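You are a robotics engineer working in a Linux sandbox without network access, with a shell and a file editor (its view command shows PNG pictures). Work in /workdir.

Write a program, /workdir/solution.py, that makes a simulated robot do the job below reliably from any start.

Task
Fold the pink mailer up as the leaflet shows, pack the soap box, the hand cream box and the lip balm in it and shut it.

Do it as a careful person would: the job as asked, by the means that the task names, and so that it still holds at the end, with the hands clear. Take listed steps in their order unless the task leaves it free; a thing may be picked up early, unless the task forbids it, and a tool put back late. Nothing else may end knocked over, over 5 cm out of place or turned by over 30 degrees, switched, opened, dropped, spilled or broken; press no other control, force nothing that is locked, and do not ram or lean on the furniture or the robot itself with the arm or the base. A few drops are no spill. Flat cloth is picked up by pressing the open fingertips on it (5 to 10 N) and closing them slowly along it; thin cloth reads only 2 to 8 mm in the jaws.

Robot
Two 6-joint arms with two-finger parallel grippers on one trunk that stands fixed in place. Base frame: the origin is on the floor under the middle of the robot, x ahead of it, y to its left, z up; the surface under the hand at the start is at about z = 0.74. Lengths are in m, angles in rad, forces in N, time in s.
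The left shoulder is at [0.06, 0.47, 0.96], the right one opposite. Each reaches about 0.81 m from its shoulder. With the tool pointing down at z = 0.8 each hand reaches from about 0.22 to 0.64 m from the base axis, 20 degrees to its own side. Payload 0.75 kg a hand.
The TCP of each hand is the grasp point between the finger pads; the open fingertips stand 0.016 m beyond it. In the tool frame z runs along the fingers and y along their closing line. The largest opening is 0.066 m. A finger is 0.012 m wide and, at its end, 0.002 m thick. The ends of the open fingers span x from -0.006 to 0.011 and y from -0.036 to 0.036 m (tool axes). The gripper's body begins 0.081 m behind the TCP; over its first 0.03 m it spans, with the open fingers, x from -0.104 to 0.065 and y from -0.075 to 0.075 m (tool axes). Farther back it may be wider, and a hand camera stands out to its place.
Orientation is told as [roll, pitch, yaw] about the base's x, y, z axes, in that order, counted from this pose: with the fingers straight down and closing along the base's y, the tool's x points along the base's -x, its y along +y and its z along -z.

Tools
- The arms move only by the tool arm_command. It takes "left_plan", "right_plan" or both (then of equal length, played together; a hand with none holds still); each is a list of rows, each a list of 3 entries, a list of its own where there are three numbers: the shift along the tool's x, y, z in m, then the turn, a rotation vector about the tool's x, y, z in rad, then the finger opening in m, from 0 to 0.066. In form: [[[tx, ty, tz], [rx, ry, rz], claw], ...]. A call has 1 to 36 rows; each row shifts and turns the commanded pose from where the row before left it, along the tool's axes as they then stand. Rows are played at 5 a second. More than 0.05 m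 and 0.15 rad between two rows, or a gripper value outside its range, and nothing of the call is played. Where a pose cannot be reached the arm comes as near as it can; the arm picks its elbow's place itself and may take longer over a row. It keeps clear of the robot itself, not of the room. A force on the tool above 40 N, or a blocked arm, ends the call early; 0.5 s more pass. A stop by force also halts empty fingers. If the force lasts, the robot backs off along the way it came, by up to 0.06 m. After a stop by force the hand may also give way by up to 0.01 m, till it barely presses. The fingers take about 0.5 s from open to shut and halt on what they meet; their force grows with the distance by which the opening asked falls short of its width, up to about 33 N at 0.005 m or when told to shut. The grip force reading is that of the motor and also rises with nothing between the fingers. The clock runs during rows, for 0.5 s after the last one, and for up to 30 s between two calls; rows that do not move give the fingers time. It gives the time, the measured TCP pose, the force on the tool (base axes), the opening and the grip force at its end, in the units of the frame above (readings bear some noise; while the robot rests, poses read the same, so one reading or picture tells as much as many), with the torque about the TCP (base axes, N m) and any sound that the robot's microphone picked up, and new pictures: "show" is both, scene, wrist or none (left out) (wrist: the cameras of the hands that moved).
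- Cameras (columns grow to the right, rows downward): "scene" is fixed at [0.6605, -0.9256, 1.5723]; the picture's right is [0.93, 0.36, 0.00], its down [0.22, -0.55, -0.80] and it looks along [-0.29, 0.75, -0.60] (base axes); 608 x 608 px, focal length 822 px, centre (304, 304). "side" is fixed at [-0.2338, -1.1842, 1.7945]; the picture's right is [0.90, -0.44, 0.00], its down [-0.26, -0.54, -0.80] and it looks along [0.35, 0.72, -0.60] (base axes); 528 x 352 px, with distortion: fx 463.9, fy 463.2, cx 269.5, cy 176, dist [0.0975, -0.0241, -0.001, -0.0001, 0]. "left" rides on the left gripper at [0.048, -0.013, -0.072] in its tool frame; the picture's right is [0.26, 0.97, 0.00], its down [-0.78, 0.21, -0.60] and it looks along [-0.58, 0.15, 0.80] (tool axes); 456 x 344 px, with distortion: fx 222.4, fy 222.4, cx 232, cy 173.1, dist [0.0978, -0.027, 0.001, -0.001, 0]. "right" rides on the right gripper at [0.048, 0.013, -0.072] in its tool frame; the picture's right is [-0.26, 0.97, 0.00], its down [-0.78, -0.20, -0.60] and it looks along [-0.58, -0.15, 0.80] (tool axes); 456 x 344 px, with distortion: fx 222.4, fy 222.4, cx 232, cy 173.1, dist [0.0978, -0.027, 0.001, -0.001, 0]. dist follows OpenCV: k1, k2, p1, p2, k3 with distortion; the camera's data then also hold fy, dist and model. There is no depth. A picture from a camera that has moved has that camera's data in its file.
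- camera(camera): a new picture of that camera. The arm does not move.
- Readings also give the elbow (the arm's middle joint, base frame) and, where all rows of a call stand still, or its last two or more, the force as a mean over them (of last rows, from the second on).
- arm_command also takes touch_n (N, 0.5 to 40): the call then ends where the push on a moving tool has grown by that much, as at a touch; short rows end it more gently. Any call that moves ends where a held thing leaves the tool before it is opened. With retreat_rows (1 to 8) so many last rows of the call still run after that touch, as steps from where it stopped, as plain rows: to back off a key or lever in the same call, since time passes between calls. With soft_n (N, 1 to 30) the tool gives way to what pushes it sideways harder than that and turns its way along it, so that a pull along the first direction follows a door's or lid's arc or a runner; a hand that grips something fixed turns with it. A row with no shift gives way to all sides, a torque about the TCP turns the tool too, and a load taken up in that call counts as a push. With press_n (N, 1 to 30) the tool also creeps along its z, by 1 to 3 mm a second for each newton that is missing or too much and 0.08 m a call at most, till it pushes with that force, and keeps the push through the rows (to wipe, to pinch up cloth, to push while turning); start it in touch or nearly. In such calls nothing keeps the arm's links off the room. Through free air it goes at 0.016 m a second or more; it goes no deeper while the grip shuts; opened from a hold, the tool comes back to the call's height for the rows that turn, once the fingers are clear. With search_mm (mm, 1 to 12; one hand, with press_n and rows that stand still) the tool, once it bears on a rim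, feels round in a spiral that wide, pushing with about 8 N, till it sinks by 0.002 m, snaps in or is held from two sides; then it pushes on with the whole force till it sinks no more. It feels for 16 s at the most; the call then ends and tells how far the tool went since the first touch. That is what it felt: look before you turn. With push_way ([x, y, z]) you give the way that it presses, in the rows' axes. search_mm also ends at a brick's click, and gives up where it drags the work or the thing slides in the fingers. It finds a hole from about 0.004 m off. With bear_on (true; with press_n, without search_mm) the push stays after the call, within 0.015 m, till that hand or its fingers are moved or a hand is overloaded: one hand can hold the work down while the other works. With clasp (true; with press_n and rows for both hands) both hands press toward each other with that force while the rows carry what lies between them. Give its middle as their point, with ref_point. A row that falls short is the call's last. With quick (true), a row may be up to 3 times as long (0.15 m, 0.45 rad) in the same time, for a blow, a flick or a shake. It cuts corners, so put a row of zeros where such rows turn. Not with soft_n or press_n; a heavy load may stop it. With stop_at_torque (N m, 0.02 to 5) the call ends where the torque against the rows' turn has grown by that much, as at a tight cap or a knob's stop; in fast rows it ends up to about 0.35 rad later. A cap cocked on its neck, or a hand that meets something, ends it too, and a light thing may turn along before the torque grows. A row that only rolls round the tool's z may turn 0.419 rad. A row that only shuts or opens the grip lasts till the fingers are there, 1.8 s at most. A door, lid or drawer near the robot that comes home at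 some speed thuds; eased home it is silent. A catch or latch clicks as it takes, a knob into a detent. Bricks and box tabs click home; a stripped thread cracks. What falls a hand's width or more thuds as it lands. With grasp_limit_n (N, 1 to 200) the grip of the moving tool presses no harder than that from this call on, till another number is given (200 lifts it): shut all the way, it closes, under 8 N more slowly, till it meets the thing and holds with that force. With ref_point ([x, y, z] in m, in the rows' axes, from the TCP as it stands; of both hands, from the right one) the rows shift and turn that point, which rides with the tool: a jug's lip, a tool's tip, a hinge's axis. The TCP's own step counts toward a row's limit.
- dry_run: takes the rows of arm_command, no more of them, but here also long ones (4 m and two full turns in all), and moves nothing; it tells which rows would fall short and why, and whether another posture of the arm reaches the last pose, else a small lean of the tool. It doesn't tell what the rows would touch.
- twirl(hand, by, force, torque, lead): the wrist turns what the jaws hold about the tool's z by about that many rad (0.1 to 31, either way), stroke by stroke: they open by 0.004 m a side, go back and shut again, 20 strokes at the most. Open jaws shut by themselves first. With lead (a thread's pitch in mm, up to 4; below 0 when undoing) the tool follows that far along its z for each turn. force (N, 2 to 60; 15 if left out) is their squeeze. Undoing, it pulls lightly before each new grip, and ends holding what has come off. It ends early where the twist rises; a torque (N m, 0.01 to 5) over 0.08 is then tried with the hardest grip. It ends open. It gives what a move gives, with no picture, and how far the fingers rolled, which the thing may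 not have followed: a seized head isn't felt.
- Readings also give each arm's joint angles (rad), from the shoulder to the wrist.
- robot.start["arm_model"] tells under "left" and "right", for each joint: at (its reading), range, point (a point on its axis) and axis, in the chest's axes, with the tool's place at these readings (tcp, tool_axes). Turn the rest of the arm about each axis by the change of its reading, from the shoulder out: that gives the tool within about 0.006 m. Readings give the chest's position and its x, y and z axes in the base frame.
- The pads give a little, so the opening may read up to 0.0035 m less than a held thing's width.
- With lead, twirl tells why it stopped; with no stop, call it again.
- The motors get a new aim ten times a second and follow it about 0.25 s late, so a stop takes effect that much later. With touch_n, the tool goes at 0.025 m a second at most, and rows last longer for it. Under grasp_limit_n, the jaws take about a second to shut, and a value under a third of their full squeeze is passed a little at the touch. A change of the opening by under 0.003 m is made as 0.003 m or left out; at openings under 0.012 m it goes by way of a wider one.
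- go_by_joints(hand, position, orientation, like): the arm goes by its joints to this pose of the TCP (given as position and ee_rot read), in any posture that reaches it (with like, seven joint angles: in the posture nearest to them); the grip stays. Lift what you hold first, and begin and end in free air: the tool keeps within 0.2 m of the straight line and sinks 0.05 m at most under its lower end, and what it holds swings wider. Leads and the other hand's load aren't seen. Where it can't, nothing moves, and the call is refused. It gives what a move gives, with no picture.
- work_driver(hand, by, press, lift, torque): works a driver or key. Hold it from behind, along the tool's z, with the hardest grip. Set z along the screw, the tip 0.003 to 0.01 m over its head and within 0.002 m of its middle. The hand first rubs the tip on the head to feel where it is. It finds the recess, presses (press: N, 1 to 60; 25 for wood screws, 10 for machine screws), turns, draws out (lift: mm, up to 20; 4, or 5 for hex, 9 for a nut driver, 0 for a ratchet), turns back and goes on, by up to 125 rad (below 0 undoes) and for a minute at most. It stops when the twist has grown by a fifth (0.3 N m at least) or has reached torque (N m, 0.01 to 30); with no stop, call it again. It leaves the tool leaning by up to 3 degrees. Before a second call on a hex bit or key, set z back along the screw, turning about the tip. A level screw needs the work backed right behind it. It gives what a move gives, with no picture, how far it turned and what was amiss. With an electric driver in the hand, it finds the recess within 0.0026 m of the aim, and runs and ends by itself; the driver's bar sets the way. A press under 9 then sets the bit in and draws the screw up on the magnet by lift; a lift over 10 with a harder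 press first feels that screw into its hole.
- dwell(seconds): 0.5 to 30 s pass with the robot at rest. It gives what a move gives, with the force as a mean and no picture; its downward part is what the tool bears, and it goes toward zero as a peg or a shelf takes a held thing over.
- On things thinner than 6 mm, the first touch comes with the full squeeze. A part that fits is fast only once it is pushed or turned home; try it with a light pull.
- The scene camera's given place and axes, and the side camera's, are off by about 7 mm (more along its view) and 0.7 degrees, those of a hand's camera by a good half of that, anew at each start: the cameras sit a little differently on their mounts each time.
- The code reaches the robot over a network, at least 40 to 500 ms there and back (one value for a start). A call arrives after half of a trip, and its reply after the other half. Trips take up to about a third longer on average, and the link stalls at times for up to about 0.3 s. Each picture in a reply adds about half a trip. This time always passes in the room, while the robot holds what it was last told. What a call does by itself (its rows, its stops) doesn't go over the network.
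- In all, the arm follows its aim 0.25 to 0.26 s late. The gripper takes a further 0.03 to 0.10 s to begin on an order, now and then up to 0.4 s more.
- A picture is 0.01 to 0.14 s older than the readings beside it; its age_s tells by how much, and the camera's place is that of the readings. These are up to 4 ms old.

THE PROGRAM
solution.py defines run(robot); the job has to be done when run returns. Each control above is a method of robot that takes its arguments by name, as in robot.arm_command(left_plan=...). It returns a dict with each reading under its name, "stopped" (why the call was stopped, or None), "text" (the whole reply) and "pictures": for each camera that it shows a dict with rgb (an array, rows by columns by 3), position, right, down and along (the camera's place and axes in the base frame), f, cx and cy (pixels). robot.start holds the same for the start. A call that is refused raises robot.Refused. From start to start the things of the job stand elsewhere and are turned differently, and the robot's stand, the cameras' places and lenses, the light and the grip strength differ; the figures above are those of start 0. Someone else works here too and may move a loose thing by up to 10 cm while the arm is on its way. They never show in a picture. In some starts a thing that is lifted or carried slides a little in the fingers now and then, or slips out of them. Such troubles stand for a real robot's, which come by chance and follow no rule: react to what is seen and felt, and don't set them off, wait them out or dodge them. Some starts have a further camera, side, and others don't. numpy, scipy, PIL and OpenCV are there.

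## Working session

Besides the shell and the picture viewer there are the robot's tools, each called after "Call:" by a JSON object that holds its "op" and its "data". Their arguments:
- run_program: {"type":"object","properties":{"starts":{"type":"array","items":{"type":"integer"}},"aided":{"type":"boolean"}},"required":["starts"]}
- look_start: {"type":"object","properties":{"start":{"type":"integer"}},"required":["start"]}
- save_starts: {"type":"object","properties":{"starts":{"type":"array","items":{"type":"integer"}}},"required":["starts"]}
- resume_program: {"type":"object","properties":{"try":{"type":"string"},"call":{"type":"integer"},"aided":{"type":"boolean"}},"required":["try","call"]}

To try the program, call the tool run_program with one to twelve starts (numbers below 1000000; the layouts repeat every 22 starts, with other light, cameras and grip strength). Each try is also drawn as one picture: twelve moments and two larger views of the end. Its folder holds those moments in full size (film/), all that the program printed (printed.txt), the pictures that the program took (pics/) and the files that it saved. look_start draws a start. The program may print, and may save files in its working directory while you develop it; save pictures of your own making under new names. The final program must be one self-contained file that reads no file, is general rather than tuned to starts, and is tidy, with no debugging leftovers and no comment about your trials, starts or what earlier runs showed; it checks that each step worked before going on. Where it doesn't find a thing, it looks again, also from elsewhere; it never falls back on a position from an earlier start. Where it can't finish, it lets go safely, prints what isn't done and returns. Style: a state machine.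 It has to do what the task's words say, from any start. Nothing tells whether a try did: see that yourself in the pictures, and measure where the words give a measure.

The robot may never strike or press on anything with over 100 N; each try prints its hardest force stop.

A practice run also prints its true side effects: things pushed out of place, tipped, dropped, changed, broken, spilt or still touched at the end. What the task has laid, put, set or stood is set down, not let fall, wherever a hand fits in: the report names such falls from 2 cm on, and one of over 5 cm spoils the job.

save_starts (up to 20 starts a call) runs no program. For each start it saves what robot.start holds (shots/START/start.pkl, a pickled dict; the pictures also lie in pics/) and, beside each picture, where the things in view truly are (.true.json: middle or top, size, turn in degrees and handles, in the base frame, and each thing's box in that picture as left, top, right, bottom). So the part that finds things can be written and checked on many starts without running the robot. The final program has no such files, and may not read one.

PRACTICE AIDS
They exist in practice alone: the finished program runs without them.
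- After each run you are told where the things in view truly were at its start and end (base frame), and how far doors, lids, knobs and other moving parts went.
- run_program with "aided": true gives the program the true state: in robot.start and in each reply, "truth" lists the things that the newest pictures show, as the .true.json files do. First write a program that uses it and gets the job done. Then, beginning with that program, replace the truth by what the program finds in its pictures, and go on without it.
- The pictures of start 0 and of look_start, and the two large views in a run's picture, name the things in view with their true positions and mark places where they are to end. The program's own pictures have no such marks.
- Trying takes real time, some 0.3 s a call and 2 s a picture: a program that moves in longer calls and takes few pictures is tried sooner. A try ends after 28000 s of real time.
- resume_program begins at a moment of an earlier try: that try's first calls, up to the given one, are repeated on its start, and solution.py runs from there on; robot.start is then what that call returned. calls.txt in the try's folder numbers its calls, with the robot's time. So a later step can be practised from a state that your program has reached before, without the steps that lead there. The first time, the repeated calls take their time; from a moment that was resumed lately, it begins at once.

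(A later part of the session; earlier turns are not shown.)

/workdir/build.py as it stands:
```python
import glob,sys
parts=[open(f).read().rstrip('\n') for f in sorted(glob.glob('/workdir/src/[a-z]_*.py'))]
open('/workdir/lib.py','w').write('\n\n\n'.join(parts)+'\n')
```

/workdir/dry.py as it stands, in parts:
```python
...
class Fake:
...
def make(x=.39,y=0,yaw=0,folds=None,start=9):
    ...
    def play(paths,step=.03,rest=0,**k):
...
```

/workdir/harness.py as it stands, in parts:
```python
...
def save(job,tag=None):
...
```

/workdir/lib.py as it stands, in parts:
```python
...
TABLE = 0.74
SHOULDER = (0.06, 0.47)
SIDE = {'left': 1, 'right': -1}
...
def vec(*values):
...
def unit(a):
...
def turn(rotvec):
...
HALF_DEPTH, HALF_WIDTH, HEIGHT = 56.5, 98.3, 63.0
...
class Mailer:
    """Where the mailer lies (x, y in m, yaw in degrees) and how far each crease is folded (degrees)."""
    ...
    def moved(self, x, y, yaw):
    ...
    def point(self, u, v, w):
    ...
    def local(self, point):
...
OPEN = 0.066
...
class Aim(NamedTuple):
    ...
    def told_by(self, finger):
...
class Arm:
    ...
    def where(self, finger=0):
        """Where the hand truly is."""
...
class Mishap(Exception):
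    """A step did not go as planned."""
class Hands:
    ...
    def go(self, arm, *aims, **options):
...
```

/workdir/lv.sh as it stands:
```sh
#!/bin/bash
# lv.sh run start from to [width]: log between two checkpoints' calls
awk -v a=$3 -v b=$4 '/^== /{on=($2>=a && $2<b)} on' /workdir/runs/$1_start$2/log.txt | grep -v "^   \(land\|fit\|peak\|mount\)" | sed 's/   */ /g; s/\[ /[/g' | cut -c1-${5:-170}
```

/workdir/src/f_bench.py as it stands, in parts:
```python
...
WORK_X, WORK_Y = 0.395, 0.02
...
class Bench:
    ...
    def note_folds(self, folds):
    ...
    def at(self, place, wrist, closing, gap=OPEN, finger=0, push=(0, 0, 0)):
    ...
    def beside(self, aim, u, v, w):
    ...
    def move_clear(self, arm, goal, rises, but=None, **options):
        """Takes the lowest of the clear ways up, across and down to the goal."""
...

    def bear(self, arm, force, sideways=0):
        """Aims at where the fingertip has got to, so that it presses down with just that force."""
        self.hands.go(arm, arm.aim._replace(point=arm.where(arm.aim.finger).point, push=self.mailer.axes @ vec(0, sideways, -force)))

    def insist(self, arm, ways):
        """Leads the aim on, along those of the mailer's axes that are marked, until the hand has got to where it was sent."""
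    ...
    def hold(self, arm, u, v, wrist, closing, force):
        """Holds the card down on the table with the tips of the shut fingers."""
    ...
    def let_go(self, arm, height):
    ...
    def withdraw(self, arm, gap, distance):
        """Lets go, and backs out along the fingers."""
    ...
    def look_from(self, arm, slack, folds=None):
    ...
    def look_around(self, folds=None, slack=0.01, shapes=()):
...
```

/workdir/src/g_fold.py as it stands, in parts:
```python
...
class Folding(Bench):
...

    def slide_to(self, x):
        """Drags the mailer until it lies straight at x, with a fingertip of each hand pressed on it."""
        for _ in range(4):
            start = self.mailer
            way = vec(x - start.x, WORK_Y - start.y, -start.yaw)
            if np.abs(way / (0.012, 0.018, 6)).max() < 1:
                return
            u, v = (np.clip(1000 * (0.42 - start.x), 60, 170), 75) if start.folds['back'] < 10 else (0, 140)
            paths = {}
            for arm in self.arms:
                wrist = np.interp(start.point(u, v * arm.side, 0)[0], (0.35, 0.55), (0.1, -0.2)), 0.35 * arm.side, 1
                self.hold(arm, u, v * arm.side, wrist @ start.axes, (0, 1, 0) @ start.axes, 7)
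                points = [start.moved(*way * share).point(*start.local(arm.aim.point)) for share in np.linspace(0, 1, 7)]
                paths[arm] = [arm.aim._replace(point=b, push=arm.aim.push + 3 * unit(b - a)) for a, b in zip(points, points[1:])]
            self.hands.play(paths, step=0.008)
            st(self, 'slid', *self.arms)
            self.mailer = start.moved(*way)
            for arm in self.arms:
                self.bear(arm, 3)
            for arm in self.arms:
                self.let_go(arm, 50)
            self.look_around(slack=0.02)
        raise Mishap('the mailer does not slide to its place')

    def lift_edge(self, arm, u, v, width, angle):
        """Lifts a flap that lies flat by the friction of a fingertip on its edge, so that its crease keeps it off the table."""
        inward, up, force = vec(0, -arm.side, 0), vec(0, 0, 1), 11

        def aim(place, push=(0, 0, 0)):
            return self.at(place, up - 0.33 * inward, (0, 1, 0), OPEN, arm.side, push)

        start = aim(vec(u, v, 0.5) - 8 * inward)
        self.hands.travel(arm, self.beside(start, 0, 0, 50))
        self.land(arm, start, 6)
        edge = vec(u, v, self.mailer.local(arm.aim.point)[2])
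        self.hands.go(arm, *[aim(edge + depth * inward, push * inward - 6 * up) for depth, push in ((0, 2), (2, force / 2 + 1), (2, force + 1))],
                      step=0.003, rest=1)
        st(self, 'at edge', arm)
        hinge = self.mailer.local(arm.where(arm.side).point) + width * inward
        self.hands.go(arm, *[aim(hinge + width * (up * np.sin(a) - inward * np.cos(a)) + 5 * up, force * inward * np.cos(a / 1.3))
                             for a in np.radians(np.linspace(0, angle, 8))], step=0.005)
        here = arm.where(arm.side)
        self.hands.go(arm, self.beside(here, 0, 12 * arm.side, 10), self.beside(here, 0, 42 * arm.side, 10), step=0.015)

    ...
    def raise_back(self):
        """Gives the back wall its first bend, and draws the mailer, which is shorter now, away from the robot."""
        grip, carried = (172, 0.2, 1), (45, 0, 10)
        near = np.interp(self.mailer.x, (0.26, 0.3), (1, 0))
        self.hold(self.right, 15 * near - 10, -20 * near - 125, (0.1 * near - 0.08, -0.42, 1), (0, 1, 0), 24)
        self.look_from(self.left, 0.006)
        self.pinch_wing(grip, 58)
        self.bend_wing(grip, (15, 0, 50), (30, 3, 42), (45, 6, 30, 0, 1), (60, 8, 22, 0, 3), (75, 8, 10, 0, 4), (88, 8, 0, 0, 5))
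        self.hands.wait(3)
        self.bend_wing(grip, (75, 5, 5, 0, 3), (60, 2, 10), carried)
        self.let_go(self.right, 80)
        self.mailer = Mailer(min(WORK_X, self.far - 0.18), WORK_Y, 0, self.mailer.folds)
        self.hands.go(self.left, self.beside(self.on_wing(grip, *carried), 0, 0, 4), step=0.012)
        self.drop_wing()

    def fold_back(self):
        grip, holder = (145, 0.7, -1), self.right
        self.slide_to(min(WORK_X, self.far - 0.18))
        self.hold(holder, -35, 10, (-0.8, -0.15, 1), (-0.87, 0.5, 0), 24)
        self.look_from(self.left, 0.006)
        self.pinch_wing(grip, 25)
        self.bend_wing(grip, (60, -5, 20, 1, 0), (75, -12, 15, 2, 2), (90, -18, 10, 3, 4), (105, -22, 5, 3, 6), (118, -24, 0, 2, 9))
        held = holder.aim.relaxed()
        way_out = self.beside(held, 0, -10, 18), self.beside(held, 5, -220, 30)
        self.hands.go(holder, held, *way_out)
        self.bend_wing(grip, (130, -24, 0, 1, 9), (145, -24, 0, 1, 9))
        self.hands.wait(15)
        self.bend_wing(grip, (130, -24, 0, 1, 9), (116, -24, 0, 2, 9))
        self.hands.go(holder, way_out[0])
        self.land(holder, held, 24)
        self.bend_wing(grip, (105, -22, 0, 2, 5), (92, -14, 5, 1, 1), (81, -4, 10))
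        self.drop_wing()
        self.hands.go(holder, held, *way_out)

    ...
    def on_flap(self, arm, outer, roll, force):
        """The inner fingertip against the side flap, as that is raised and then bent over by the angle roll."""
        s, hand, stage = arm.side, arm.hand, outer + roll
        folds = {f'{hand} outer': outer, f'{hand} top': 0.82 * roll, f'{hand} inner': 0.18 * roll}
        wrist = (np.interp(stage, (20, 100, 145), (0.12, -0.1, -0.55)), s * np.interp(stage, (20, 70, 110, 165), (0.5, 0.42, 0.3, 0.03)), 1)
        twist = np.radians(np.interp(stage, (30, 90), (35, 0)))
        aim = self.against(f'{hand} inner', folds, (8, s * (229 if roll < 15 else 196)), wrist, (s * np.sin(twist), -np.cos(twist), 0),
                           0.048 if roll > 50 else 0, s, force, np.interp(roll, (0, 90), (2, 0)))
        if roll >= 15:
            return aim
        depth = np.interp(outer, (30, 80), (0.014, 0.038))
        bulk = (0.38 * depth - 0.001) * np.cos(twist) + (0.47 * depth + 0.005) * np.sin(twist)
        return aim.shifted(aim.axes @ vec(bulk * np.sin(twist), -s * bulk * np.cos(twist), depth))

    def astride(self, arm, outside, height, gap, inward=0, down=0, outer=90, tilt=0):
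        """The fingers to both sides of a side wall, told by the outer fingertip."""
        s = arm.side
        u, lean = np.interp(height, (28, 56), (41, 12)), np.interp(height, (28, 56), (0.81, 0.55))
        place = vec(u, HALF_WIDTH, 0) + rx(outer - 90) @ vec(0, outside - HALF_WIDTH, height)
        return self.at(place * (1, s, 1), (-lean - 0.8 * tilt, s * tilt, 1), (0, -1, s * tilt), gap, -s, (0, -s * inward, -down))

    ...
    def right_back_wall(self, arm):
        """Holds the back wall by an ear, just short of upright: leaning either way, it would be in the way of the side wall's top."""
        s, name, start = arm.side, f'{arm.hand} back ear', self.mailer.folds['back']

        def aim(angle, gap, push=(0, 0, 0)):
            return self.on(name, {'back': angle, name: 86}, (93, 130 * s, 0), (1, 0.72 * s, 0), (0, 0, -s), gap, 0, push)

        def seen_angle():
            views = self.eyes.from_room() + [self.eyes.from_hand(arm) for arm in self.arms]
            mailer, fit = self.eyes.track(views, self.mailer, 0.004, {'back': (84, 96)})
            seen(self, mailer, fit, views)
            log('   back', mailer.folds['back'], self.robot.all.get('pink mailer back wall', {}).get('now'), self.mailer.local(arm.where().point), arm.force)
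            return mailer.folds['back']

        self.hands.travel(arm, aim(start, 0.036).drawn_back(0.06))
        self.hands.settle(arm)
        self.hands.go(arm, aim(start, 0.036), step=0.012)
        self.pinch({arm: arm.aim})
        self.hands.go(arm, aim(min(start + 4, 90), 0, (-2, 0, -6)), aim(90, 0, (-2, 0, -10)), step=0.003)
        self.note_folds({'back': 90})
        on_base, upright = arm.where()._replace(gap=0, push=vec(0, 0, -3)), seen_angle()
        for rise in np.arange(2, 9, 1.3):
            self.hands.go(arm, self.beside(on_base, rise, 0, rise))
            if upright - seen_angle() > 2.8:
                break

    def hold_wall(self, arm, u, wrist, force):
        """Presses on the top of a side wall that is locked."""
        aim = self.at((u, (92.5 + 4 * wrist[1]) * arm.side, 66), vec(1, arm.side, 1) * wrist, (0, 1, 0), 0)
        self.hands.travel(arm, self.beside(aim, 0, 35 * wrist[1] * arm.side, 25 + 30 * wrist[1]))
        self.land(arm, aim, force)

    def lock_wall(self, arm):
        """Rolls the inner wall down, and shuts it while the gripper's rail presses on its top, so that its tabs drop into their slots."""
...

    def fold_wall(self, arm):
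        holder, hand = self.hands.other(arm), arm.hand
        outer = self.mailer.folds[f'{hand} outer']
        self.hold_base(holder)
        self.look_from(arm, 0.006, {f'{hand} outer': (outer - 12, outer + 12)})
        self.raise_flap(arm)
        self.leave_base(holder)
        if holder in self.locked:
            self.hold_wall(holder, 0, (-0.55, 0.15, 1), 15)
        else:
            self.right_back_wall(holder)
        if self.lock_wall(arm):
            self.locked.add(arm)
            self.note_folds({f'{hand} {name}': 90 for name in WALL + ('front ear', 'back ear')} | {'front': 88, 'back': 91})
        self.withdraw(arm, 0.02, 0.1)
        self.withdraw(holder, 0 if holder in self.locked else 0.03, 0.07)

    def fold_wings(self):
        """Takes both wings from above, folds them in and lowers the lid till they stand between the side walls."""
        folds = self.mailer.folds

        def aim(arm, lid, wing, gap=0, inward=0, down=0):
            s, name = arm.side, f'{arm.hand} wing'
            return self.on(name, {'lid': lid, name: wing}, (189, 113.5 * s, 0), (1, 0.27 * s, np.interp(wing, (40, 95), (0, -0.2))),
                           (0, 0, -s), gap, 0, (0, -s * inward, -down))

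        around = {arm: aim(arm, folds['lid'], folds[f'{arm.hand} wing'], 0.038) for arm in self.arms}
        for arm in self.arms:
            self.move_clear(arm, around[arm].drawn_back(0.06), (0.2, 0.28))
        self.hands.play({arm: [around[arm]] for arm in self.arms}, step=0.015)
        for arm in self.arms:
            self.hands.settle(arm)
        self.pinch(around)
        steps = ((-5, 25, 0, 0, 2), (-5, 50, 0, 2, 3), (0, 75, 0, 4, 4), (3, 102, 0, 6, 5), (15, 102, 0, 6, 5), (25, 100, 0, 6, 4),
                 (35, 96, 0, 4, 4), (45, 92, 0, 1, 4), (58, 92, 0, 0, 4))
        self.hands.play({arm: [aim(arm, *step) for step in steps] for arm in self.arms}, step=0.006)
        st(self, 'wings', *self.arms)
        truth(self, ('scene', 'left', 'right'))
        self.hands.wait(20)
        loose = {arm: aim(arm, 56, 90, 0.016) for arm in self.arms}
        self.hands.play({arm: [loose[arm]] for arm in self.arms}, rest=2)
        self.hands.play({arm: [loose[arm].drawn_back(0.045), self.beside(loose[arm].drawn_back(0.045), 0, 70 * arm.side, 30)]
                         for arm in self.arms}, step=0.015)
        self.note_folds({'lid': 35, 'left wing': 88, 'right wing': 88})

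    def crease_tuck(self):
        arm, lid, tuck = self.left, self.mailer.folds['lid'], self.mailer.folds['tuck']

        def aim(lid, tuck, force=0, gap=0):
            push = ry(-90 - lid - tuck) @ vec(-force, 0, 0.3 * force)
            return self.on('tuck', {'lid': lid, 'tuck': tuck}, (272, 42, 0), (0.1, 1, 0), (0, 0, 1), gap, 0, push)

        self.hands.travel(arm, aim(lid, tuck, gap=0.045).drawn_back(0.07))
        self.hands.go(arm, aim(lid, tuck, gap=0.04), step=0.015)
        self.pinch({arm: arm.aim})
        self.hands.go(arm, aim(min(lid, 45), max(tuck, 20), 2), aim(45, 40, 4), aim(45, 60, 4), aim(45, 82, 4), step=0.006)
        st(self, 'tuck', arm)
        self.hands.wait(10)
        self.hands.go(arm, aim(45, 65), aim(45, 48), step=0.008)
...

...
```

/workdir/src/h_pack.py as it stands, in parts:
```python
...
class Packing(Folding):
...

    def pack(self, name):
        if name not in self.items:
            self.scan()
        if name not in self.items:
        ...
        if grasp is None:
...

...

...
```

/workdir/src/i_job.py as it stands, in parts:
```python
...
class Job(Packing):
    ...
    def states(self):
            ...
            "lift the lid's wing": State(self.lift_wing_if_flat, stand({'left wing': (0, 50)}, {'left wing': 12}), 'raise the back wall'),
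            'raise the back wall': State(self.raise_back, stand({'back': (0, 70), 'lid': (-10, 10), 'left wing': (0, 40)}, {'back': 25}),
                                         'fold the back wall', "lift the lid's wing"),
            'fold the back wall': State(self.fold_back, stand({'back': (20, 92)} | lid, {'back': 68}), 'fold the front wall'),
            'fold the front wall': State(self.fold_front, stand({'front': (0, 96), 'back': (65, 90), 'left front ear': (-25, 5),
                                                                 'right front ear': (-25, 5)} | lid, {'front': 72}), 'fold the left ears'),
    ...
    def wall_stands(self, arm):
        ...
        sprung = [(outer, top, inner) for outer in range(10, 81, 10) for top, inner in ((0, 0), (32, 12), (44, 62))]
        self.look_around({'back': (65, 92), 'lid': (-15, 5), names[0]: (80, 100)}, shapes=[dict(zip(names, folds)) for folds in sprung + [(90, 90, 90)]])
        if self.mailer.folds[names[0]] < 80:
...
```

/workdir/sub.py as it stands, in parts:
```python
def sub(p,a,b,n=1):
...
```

```bash
cd /workdir && grep -n -A32 "def lock_wall" lib_069.py | cut -c1-190; cat runs/065_start9/log.txt | sed 's/   */ /g; s/\[ /[/g' | cut -c1-150 | grep "roll\|click" | head -30
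```

```text
1266:    def lock_wall(self, arm):
1267-        """Shuts the wall between the fingers, and presses its tabs home with the gripper's rail."""
1268-        clicks = self.hands.clicks
1269-        high = self.astride(arm, 100, 21, 0.01, 0, 0).told_by(0)
1270-        for gap in 0, 0.0102, 0.0095, 0.011:
1271-            self.hands.go(arm, high._replace(gap=gap), rest=4, grasp_limit_n=19)
1272-            wlog(self, 'shut', arm)
1273-            self.hands.go(arm, arm.aim.shifted(vec(0, 0, -0.009))._replace(push=vec(0, 0, -16)), step=0.003, grasp_limit_n=7)
1274-            wlog(self, 'slid', arm)
1275-            self.bear(arm, (0, 0, -28))
1276-            wlog(self, 'pressed', arm)
1277-            if self.hands.clicks > clicks:
1278-                return True
1279-            self.hands.go(arm, high._replace(gap=0.02), step=0.005)
1280-        return False
1281-
1282-    def leave_wall(self, arm, first):
1283-        s, holder, hand = arm.side, self.hands.other(arm), arm.hand
1284-        self.mailer = self.mailer.moved(*self.mailer.axes[:2, 1] * (self.mailer.local(arm.where().point)[1] - 94.8 * s) / 1000, 0)
1285-        self.withdraw(arm, 0.02, 0.1)
1286-        self.mailer = self.mailer.folded({f'{hand} {name}': 90 for name in ('outer', 'top', 'inner', 'front ear', 'back ear')} | {'front': 88, 'back': 91})
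1287-        self.withdraw(holder, 0.03 if first else 0, 0.07)
1288-        self.look_around(0.01, lid=(-15, 5))
1289-
1290-    def press_wall(self, arm, u, force):
1291-        aim = self.at((u, 92.5 * arm.side, 66), (-0.55, 0.15 * arm.side, 1), (0, 1, 0), 0)
1292-        self.hands.travel(arm, aim.shifted(vec(0, 0, 0.025)))
1293-        self.land(arm, aim, force)
1294-
1295-    # ------------------------------------------------------------ the things to pack
1296-
1297-    def scan(self):
1298-        """Looks over the table to both sides of the mailer."""
330 raised [82.1 23.1 5.4 88.3 68.8] roll 28.5 gap 0.0 grip 16.3 F [-1.1 2.3 -0.6] tip [9.1 98.4 93.5]
333 raised [86.4 64.5 21. 88.3 68.8] roll 85.5 gap 48.1 grip 0.7 F [-1.7 1.9 4.1] tip [3. 64.5 75.3]
343 rolled [85.4 75. 55. nan nan] roll 130.0 gap 45.6 grip 0.8 F [-2.9 -1.5 5.8] tip [8. 113.7 51.2]
349 rolled [90.3 82.8 78.7 nan nan] roll 161.5 gap 19.7 grip 2.2 F [-2.3 4.4 4.4] tip [17.7 96. 37.9]
353 low [90.4 82.5 77.6 nan 91.3] roll 160.1 gap 27.5 grip 1.0 F [-3.8 2.2 1.8] tip [38.7 94.9 19.5]
356 shut [89.9 71.5 108.6 nan nan] roll 180.1 gap 8.9 grip 21.3 F [1.1 -4.5 -1.2] tip [39.6 91.2 20.1]
 #357 ! heard: click, click
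359 slid [89.7 80.5 99.9 nan 91.2] roll 180.4 gap 9.5 grip 5.8 F [1. -1.8 19. ] tip [37.9 92.1 8.7]
362 pressed [89.7 88.3 92.1 nan 91.2] roll 180.4 gap 9.7 grip 6.4 F [6.5 -1.8 28.6] tip [38.1 93.3 7.7]
391 raised [80.9 25.7 7.3 88. 89.7] roll 33.0 gap 0.0 grip 15.2 F [-1.1 -2. 0.6] tip [7.6 -98.9 94. ]
394 raised [85.2 76.6 13.7 88. nan] roll 90.3 gap 48.1 grip 0.0 F [-1.4 -1.4 3.1] tip [0.7 -66. 74.5]
404 rolled [85.8 76.3 55.5 88.1 nan] roll 131.8 gap 45.1 grip 0.8 F [-1.3 1.9 4.2] tip [6.2 -114.3 51.2]
407 rolled [90.4 99.1 58.9 nan 89.7] roll 158.0 gap 21.3 grip 3.6 F [-2.6 -2.6 5.5] tip [14.5 -96.7 39.8]
412 low [90.1 98.8 60.6 nan 89.7] roll 159.4 gap 27.8 grip 2.7 F [-4.9 -2.7 3.8] tip [39.2 -94.3 20.5]
415 shut [89.9 72.7 107.5 nan 89.7] roll 180.2 gap 8.6 grip 21.2 F [-1.1 2.6 -0.7] tip [37.6 -90.6 22.7]
 #416 ! heard: click, click
418 slid [89.6 85.4 95. nan 89.7] roll 180.4 gap 9.2 grip 5.3 F [0.3 2.7 17.5] tip [34.8 -90.2 9.1]
421 pressed [89.7 89.2 91.2 nan 89.7] roll 180.4 gap 9.2 grip 5.7 F [4.4 2. 30.5] tip [34.6 -90.4 8.1]
```

```bash
cd /workdir && ./lv.sh 074 7 438 640 100 | grep SEEN | sed -n '1p;8,14p'; ls runs/074_start7/pics | grep png | tr '\n' ' ' | cut -c1-1500
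```

```text
 #448 SEEN 0.407 0.025 3 share 0.96 n 1114 err -2 2 -0| R.front ear 102/86 R.back ear 83/72 R.inner 
 #495 SEEN 0.409 0.022 4 share 0.88 n 491 err -3 1 1| back 91/90 L.top 60/74 L.inner 35/24 R.front e
 #557 SEEN 0.431 0.027 -7 share 0.89 n 1125 err -2 1 1| back 88/? lid -12/? L.outer 89/90 L.top 90/8
 #565 SEEN 0.432 0.029 -7 share 0.92 n 725 err -2 3 1| L.top 90/80 L.inner 90/99 R.outer 20/? R.inne
 #615 SEEN 0.440 0.027 -3 share 0.85 n 1018 err -0 0 1| back 90/? lid -14/? L.top 90/80 L.inner 90/9
 #626 SEEN 0.440 0.027 -3 share 0.86 n 358 err -0 0 1| L.top 90/80
 #640 SEEN 0.438 0.025 -3 share 0.86 n 1004 err -1 1 0| L.top 90/80 L.inner 90/99 L.wing 10/8 R.wing
488_right.png 496_scene.png 497_side.png 498_left.png 504_left.png 505_scene.png 512_scene.png 513_side.png 514_left.png 515_right.png 517_scene.png 518_side.png 519_left.png 520_right.png 522_scene.png 523_side.png 524_left.png 525_right.png 527_scene.png 528_side.png 529_left.png 530_right.png 532_scene.png 533_side.png 534_left.png 535_right.png 537_scene.png 538_side.png 539_left.png 540_right.png 542_scene.png 543_side.png 544_left.png 545_right.png 547_left.png 548_scene.png 549_right.png 552_left.png 553_scene.png 556_left.png 557_scene.png 559_left.png 560_scene.png 562_left.png 563_scene.png 566_left.png 567_scene.png 571_left.png 572_scene.png 574_left.png 575_scene.png 577_left.png 578_scene.png 581_left.png 582_scene.png 586_left.png 587_scene.png 589_left.png 590_scene.png 592_left.png 593_scene.png 596_left.png 597_scene.png 604_scene.png 605_side.png 606_left.png 607_right.png 613_scene.png 614_side.png 615_right.png 618_right.png 619_scene.png 626_right.png 627_scene.png 631_right.png 632_scene.png 635_right.png 636_scene.png 638_right.png 639_scene.png 641_right.png 642_scene.png 644_right.png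 645_scene.png 647_right.png 648_scene.png 650_right.png 651_scene.png 654_right.png 655_scene.png 662_scene.png 663_side.png 664_left.png 665_right.png 667_right.png 673_right.png 674_scene.png 675_side.png 676_right.png 687_scene.png 688_side.png 689_left.png 690_right.png 693_right.png 701_right.png 702_scene.png 703_side.png 704_right.png 721_scene.png 722_side.png 7
```

```bash
cd /workdir && P=runs/074_start7/pics; python mont.py v/a.png 4 360 $P/548_scene.png@180,180,520,480 $P/553_scene.png@180,180,520,480 $P/560_scene.png@180,180,520,480 $P/578_scene.png@180,180,520,480 $P/547_left.png $P/552_left.png $P/559_left.png $P/577_left.png; cat $P/560_scene.json | head -c 600
```

```text
{"position": [0.5476, 0.5075, 1.551], "right": [-0.9448, 0.3276, 0.0], "down": [0.2744, 0.7915, -0.5461], "along": [-0.1789, -0.516, -0.8377], "f": 642.6, "cx": 304.0, "cy": 304.0, "age_s": 0.054}
```

View /workdir/v/a.png

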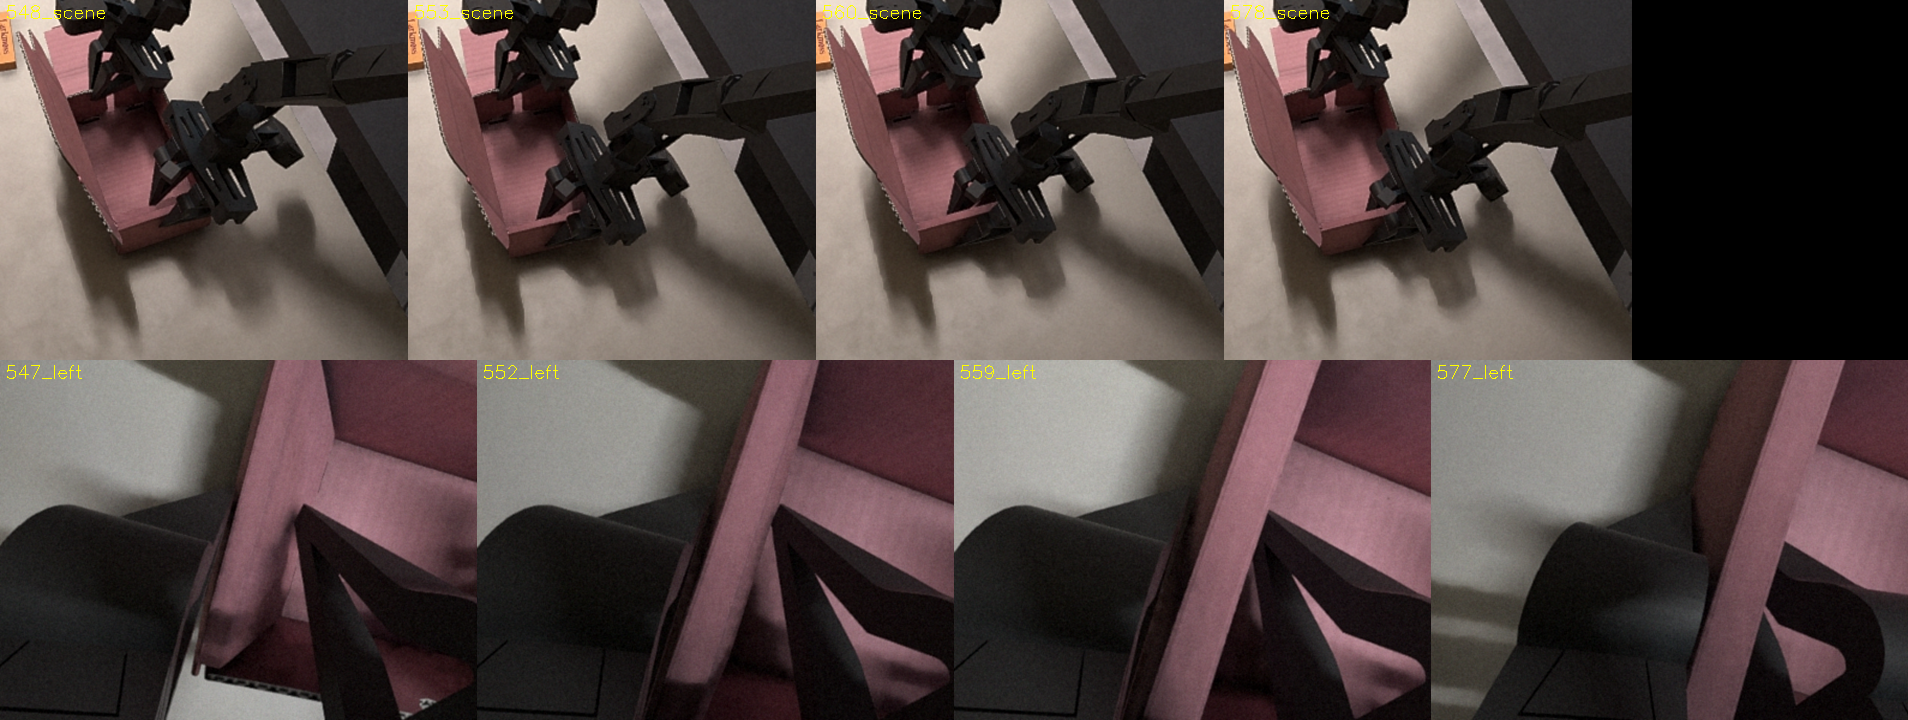

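```bash
cd /workdir && python sm.py 070 full; for s in 7 16; do awk '/^== /{on=($0~/lift the (right|left) side/)} on' runs/070_start$s/log.txt | grep -v "^   \(fit\|peak\|mount\)" | sed 's/   */ /g; s/\[ /[/g; s/share.*|//' | grep -o "^.\{0,70\}\|[LR].outer [0-9/?]*" | tr '\n' ' ' | sed 's/==/\n==/g'; echo; done
```

```text
070_start16 surv@0 scan@24 room@40 lay@64['MISHAP the mailer does not slide to its place'] lay@160#1['MISHAP the mailer does not slide to its place'] lay@260#2 wing@337 raise@366 back@400 front@442 earL@488 earR@529 flapR@596 flapR@623#1 flapL@649 wallL@676 wallL@737#1 wallR@800['MISHAP a fingertip found nothing to press on'] wallR@838#1['MISHAP a fingertip found nothing to press on'] wallR@875#2['MISHAP a fingertip found nothing to press on'] wallR@913#3['MISHAP a fingertip found nothing to press on'] wallR@959#4['MISHAP a fingertip found nothing to press on'] | END lock the right wall
070_start18 surv@0 scan@24 room@40 lay@57 wing@110 raise@138 back@171['MISHAP a hand cannot get there'] back@189#1['MISHAP a hand cannot get there'] back@226#2['MISHAP a hand cannot get there'] back@243#3['MISHAP a hand cannot get there'] back@259#4['MISHAP a hand cannot get there'] | END fold the back wall
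070_start7 surv@0 scan@24 room@40 lay@66 wing@96 raise@124 back@158 front@200 earL@249 earR@293 flapR@360 flapR@385#1 flapL@412 wallL@438['STOP stopped in row 2 (left hand): the force on ', 'MISHAP stopped in row 2 (left hand): the force o'] wallL@496#1 wallL@558#2['STOP stopped in row 16 (left hand): the force on', 'MISHAP stopped in row 16 (left hand): the force '] wallL@584#3['STOP stopped in row 16 (left hand): the force on', 'MISHAP stopped in row 16 (left hand): the force '] wallL@611#4['STOP stopped in row 1 (left hand): the force on ', 'MISHAP stopped in row 1 (left hand): the force o'] | END lock the left wall

== 360 lift the right side (0) t=709  land 1 [0.7 -0.5 -3.6] [-1.4 3.2 7.2]  #368 SEEN 0.404 0.022 3  L.front ear 77/88 R.front ear 102/86  land 5 [0.7 0.3 -4.8] [-5.9 -5.6 14.2] #375 at edge r tip [-2.5 -226.7 0.3] lag [1.7 0.4 -0.2] F [-0.5 -11.7   #385 SEEN 0.404 0.022 3  L.front ear 77/88 R.front ear 102/86 R.back  R.outer 2/ 
== 385 lift the right side (1) t=754  land 1 [-0.6 0.4 -4.5] [-1.3 1.7 6.9]  #393 SEEN 0.405 0.022 3  L.front ear 77/88 R.front ear 102/86  land 5 [-1.4 -0.4 -5.3] [-8.3 -6.5 14.7] #402 at edge r tip [-1.9 -223.6 0.8] lag [1.5 -2.8 -0.2] F [-1.7 -11.4  #412 SEEN 0.404 0.022 3  L.front ear 77/88 R.front ear 102/86 R.back  R.outer 18/14 
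== 412 lift the left side (0) t=801  land 3 [-0.2 0.3 -4.2] [-4.8 -5.3 10.2]  #422 SEEN 0.405 0.023 3  L.front ear 77/88 R.front ear 102/86 R.back   land 3 [0.2 0.3 -3.7] [-3.4 2.6 11.8] #428 at edge l tip [-0.5 224.3 1.5] lag [-0. 1.8 -0.8] F [-2.3 12. 0.3  #438 SEEN 0.405 0.023 3  L.front ear 77/88 L.outer 16/15 R.front ear  

== 596 lift the right side (0) t=1076  land 3 [-0.6 1. -4. ] [-2.5 2. 7.4]  #605 SEEN 0.399 0.019 1  L.front ear 101/86 L.back ear 82/70 R.front   land 5 [2.2 0.3 -3.7] [-5.4 -4.6 13.3] #613 at edge r tip [-1.7 -226.1 -0.5] lag [0.9 -0.2 -0. ] F [-2.7 -11.  #623 SEEN 0.399 0.019 1  L.front ear 101/86 L.back ear 82/70 R.front  R.outer 3/0 
== 623 lift the right side (1) t=1122  land 3 [0.9 -1.5 -4.6] [-3.4 4.5 9.7]  #632 SEEN 0.399 0.019 1  L.front ear 101/86 L.back ear 82/70 R.front   land 5 [0.1 -0.4 -3.7] [-3.6 -2.4 11.9] #639 at edge r tip [-1.7 -223.2 -0.4] lag [1.2 -3.1 -0.3] F [-0.6 -9.9  #649 SEEN 0.399 0.019 1  L.front ear 101/86 L.back ear 82/70 R.front  R.outer 18/13 
== 649 lift the left side (0) t=1166  land 1 [-3.3 -3.4 -3.9] [0.6 -1.3 0.9]  #659 SEEN 0.399 0.019 1  L.front ear 101/86 R.front ear 102/87 R.back R.outer 18/13  land 5 [0.9 0.9 -4.9] [-5. 3.7 14.2] #666 at edge l tip [-2.1 226.3 0.7] lag [1.4 -0. -0.5] F [-2.1 12.1 3.  #676 SEEN 0.399 0.019 1  L.front ear 101/86 L.back ear 82/70 L.outer  
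```

```bash
cd /workdir
cat > e1.py <<'E'
from sub import sub
g='src/g_fold.py'
s=open(g).read()
a=s.index('    def slide_to(self, x):'); b=s.index('    def lift_edge(')
s=s[:a]+'''    def work_place(self):
        return min(WORK_X, self.far - 0.145)

    def press_on_card(self, arm):
        """Puts a fingertip on a small panel far to the side: only from there does it turn the blank."""
        start, s = self.mailer, arm.side
        u, v = (82, 128 * s) if start.folds['back'] < 5 else (0, 146 * s)
        toward_shoulder = vec(SHOULDER[0], SHOULDER[1] * s, TABLE) - start.point(u, v, 0)
        lean = np.interp(np.linalg.norm(toward_shoulder), (0.4, 0.65), (-0.1, 0.35))
        self.hold(arm, u, v, (vec(0.05, 0.15 * s, 1) + lean * unit(toward_shoulder)) @ start.axes, (0, 1, 0) @ start.axes, 7)

    def slide_to(self, x):
        """Drags the mailer until it lies straight at x, with a fingertip of each hand pressed on it."""
        for _ in range(4):
            start = self.mailer
            way = vec(x - start.x, WORK_Y - start.y, -start.yaw)
            if np.abs(way / (0.012, 0.018, 6)).max() < 1:
                return
            paths = {}
            for arm in self.arms:
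                self.press_on_card(arm)
                points = [start.moved(*way * share).point(*start.local(arm.aim.point)) for share in np.linspace(0, 1, 7)]
                paths[arm] = [arm.aim._replace(point=b, push=arm.aim.push + 3 * unit(b - a)) for a, b in zip(points, points[1:])]
            self.hands.play(paths, step=0.008)
            self.mailer = start.moved(*way)
            st(self, 'slid', *self.arms)
            for arm in self.arms:
                self.bear(arm, 3)
            for arm in self.arms:
                self.let_go(arm, 50)
            self.look_around(slack=0.02)
        raise Mishap('the mailer does not slide to its place')

    def centre_box(self):
        """If the box has strayed, clasps it between the open fingers of both hands and sets it straight."""
        def clasp(v, w, force=0):
            return {arm: self.at((-5, v * arm.side, w), (-0.2, 0.6 * arm.side, 1), (-arm.side, 0, 0), OPEN, 0, (0, -force * arm.side, 0))
                    for arm in self.arms}

        def move(*stages):
            self.hands.play({arm: [stage[arm] for stage in stages] for arm in self.arms}, step=0.01)

        if np.abs(vec(self.mailer.x - WORK_X, self.mailer.y - WORK_Y, self.mailer.yaw) / (0.025, 0.035, 9)).max() > 1:
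            for arm, aim in clasp(150, 60).items():
                self.move_clear(arm, aim, (0.1, 0.2, 0.3))
            move(clasp(120, 22), clasp(103, 22, 4))
            self.mailer = Mailer(WORK_X, WORK_Y, 0, self.mailer.folds)
            move(clasp(103, 22, 4), clasp(120, 22), clasp(160, 70))
            self.look_around(slack=0.02)

'''+s[b:]
open(g,'w').write(s)
sub(g,"Mailer(min(WORK_X, self.far - 0.18), WORK_Y","Mailer(self.work_place(), WORK_Y")
sub(g,"self.slide_to(min(WORK_X, self.far - 0.18))","self.slide_to(self.work_place())")
sub(g,"""        wrist = (np.interp(stage, (20, 100, 145), (0.12, -0.1, -0.55)), s""","""        wrist = (np.interp(stage, (20, 100, 165), (0.12, -0.1, -0.84)), s""")
sub(g,"""folds, (8, s * (229 if roll < 15 else 196)), wrist, (s * np.sin(twist), -np.cos(twist), 0),
                           0.048""","""folds, (np.interp(stage, (100, 150), (8, 41)), s * (229 if roll < 15 else 196)), wrist,
                           (s * np.sin(twist), -np.cos(twist), 0), 0.048""")
sub(g,"""        u, lean = np.interp(height, (28, 56), (41, 12)), np.interp(height, (28, 56), (0.81, 0.55))
        place = vec(u, HALF_WIDTH, 0) +""","""        place = vec(43 - 30 * tilt, HALF_WIDTH, 0) +""")
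sub(g,"(-lean - 0.8 * tilt, s * tilt, 1)","(-0.84 - 0.4 * tilt, s * tilt, 1)")
s=open(g).read()
a=s.index("        on_base, upright = arm.where()"); b=s.index('    def hold_wall(')
s=s[:a]+'''        held, hinge, upright = arm.where()._replace(gap=0, push=vec(0, 0, -3)), self.mailer.point(HALF_DEPTH, 0, 0), seen_angle()
        for angle in np.arange(4, 10.1, 1.5):
            rock = turn(self.mailer.axes[:, 1] * np.radians(angle))
            self.hands.go(arm, held._replace(point=hinge + rock @ (held.point - hinge), axes=rock @ held.axes))
            if upright - seen_angle() > 2.6:
                break

'''+s[b:]
a=s.index("    def lock_wall(self, arm):"); b=s.index('    def fold_wall(')
s=s[:a]+'''    def lock_wall(self, arm):
        """Rolls the inner wall down, shuts the wall between the fingers, and presses its tabs home with the gripper's rail."""
        clicks = self.hands.clicks
        self.hands.go(arm, self.astride(arm, 113, 56, 0.046, -1, 6), self.astride(arm, 103, 54, 0.036, 2, 7),
                      self.astride(arm, 100, 48, 0.03, 4.5, 7), step=0.003)
        wlog(self, 'rolled', arm)
        self.hands.go(arm, self.astride(arm, 100, 28, 0.03, 4, 4), self.astride(arm, 100, 21, 0.03, 3, 2), step=0.005)
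        self.insist(arm, (0, 0, 1))
        wlog(self, 'low', arm)
        save(self, 'low' + arm.hand)
        high = self.astride(arm, 100, 21, 0.01).told_by(0)._replace(gap=0)
        self.hands.go(arm, high, rest=5, grasp_limit_n=200)
        wlog(self, 'shut', arm)
        for gap in 0, 0.013, 0, 0.016, 0:
            self.hands.go(arm, self.beside(high, 0, 0, -8)._replace(gap=gap, push=vec(0, 0, -8)), step=0.003, rest=2, grasp_limit_n=7)
            for force in 15, 22:
                self.bear(arm, force)
            wlog(self, f'pressed {gap}', arm)
            if self.hands.clicks > clicks:
                return True
            self.hands.go(arm, arm.aim._replace(push=vec(0, 0, -8)), arm.aim._replace(gap=0, push=vec(0, 0, -4)), rest=3, grasp_limit_n=200)
            self.hands.go(arm, high, step=0.004)
        return self.hands.clicks > clicks

'''+s[b:]
a=s.index("        loose = {arm: aim(arm, 56, 90"); b=s.index('    def crease_tuck(')
s=s[:a]+'''        self.note_folds({'lid': 56, 'left wing': 90, 'right wing': 90})
        leave(self.right)
        self.look_from(self.right, 0.006)
        self.hold_wall(self.right, -10, (-0.2, 0.75, 1), 15)
        leave(self.left)
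        self.withdraw(self.right, 0, 0.08)
        self.note_folds({'lid': 35, 'left wing': 88, 'right wing': 88})

'''+s[b:]
open(g,'w').write(s)
sub(g,"""        around = {arm: aim(arm, folds['lid']""","""        def leave(arm):
            self.withdraw(arm, 0.02, 0.05)
            self.hands.go(arm, self.beside(arm.aim, 0, 80 * arm.side, 30), step=0.015)

        self.centre_box()
        around = {arm: aim(arm, folds['lid']""")
sub('src/f_bench.py',"""    def bear(self, arm, force, sideways=0):""","""    def bear(self, arm, force):""")
sub('src/f_bench.py',"push=self.mailer.axes @ vec(0, sideways, -force)))","push=vec(0, 0, -force)))")
sub('src/h_pack.py',"""    def pack(self, name):
""","""    def pack(self, name):
        self.centre_box()
""")
sub('src/i_job.py',"{'back': 25})","{'back': 30})")
sub('src/i_job.py',"{'back': 68})","{'back': 64})")
sub('src/i_job.py',"'back': (65, 90), 'left front ear'","'back': (62, 90), 'left front ear'")
sub('src/i_job.py',"{'back': (65, 92), 'lid'","{'back': (62, 92), 'lid'")
E
python e1.py && python build.py && cat > t23.py <<'E'
import dry,sys
from dry import *
F={'front':88,'back':90,'lid':-8,'left wing':10,'right wing':0}|{f'{h} {w}':90 for h in SIDE for w in('front ear','back ear','outer','top','inner')}
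print('wings'); j=make(.4,.02,0,F,7); j.fold_wings()
for x,y,yaw,lid in (.44,.02,-8,-8),(.33,.02,6,20),(.4,-.05,15,-8):
    print('centre',x); j=make(x,y,yaw,F|{'lid':lid},7); j.look_around(); j.centre_box()
F={'front':88,'back':70,'lid':-10,'left wing':10,'left outer':14,'right outer':14}|{f'{h} {w} ear':80 for h in SIDE for w in('front','back')}
print('wallL'); j=make(.4,.02,0,F,7); j.eyes.from_room=lambda:[]; j.eyes.from_hand=lambda a:0; j.eyes.track=lambda *a:(j.mailer,0); j.fold_wall(j.left)
F|={'left outer':90,'left top':90,'left inner':90,'back':89}
print('wallR'); j=make(.4,.02,0,F,7); j.locked={j.left}; j.fold_wall(j.right)
E
python t23.py | awk '{k=$1 $2; if(!(k in s)){s[k]=1; print}; if(NF<3) delete s}' | cut -c1-190
```

```text
wings
pinch:1000 l  [ 34.  35.  72.  16.  70. -50.]  f+tip|L.wing -2, f-tip|L.wing -2, f+|L.wing -1, f-|L.wing -1
pinch:1000 r  [ 37.  43.  58.  17.  77. -56.]  f+|R.wing -1, f-|R.wing -1, f+tip|R.wing -1, f-tip|R.wing -1
fold_wings:1478 l  [  70.   38.  119. -112.   63.  163.]  f+tip|L.wing -2, f-tip|L.wing -2, f+|L.wing -1, f-|L.wing -1
fold_wings:1478 r  [  72.   41.  110. -108.   62.  156.]  f+tip|R.wing -2, f-tip|R.wing -2, f+|R.wing -1, f-|R.wing -1
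withdraw:1008 r  [  72.   41.  110. -108.   62.  156.]  f-tip|R.wing -1, f+tip|R.wing -1, f+|R.wing -0, f-|R.wing -0
hold_wall:1412 r  [ 42.  28. 108.  63.  22. -18.]  f-tip|R.top -1
withdraw:1008 l  [  70.   38.  119. -112.   63.  163.]  f+tip|L.wing -1, f-tip|L.wing -1, f+|L.wing -0, f-|L.wing -0
centre 0.44
move:1131 l  [32. 38. 99. 52. 30. 74.]  f+tip|L.outer -1, f+|L.outer -0, rail|L.wing 2, f+|L.front ear 3
move:1131 r  [ 42.  35. 104.  48.  15.  99.] Q6 15 f-tip|R.outer -1, f-|R.outer -0, f-|R.front ear 3
centre 0.33
move_clear:961 l  [ 44.  13. 136.  89.  11.  56.] Q6 11 
move:1131 l  [ 49.  24. 128. 115.  10.  35.] Q6 10 f+tip|L.outer -1, f-|L.wing -1, f+|L.outer -0, rail|L.wing 2, f+|L.front ear 3
move:1131 r  [ 47.  30. 116.  71.  17.  67.] Q6 17 f-tip|R.outer -1, f-|R.outer -0, f+|R.wing 1, f-|R.front ear 3, rail|R.wing 3
look_around:1046 l  [ 41.  11.  98.   4.  65. -48.]  f-|L.wing 4
centre 0.4
move_clear:961 l  [ 50.  23. 118.  26.   8. 133.] Q6 8 
move_clear:961 r  [ 23.  28. 109.  49.  39.  62.]  brk|caddy -15
move:1131 l  [ 53.  34. 107.  18.   7. 144.] Q6 5 f+tip|L.outer -1, f+|L.outer -0, rail|L.wing 2, f+|L.front ear 3
move:1131 r  [ 29.  34. 106.  55.  33.  61.]  brk|caddy -17, f-tip|R.outer -1, f-|R.outer -0, f-|R.front ear 3
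wallL
hold:993 r  [  56.   48.   75.  -13.   46. -116.]  f+tip|base -1, f-tip|base -1
raise_flap:1377 l  [ 56.  31. 101. -59.  37. -79.]  f+tip|L.inner -1, f+|L.inner -1, f-|L.inner 4
leave_base:1331 r  [  54.   29.   92.  -12.   48. -120.]  f+tip|base -1, f-tip|base -1, rail|hand 9
pinch:1000 r  [ 50.  41.  79. -14.  49.  55.]  f-tip|R.back ear -1, f-|R.back ear -1, f+|R.back ear 2
right_back_wall:1399 r  [ 58.  38.  95. -52.  37.  94.]  f+tip|R.back ear -1, f-tip|R.back ear -1, f+|R.back ear -1, f-|R.back ear -1Traceback (most recent call last):
  File "/workdir/t23.py", line 8, in <module>
    print('wallL'); j=make(.4,.02,0,F,7); j.eyes.from_room=lambda:[]; j.eyes.from_hand=lambda a:0; j.eyes.track=lambda *a:(j.mailer,0); j.fold_wall(j.left)
                                                                                                                                        ~~~~~~~~~~~^^^^^^^^
  File "/workdir/lib.py", line 1448, in fold_wall
    self.right_back_wall(holder)
    ~~~~~~~~~~~~~~~~~~~~^^^^^^^^
  File "/workdir/lib.py", line 1401, in right_back_wall
    held, hinge, upright = arm.where()._replace(gap=0, push=vec(0, 0, -3)), self.mailer.point(HALF_DEPTH, 0, 0), seen_angle()
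                                                                                                                 ~~~~~~~~~~^^
  File "/workdir/lib.py", line 1392, in seen_angle
    log('   back', mailer.folds['back'], self.robot.all.get('pink mailer back wall', {}).get('now'), self.mailer.local(arm.where().point), arm.force)
                                         ^^^^^^^^^^^^^^
AttributeError: 'Fake' object has no attribute 'all'
```

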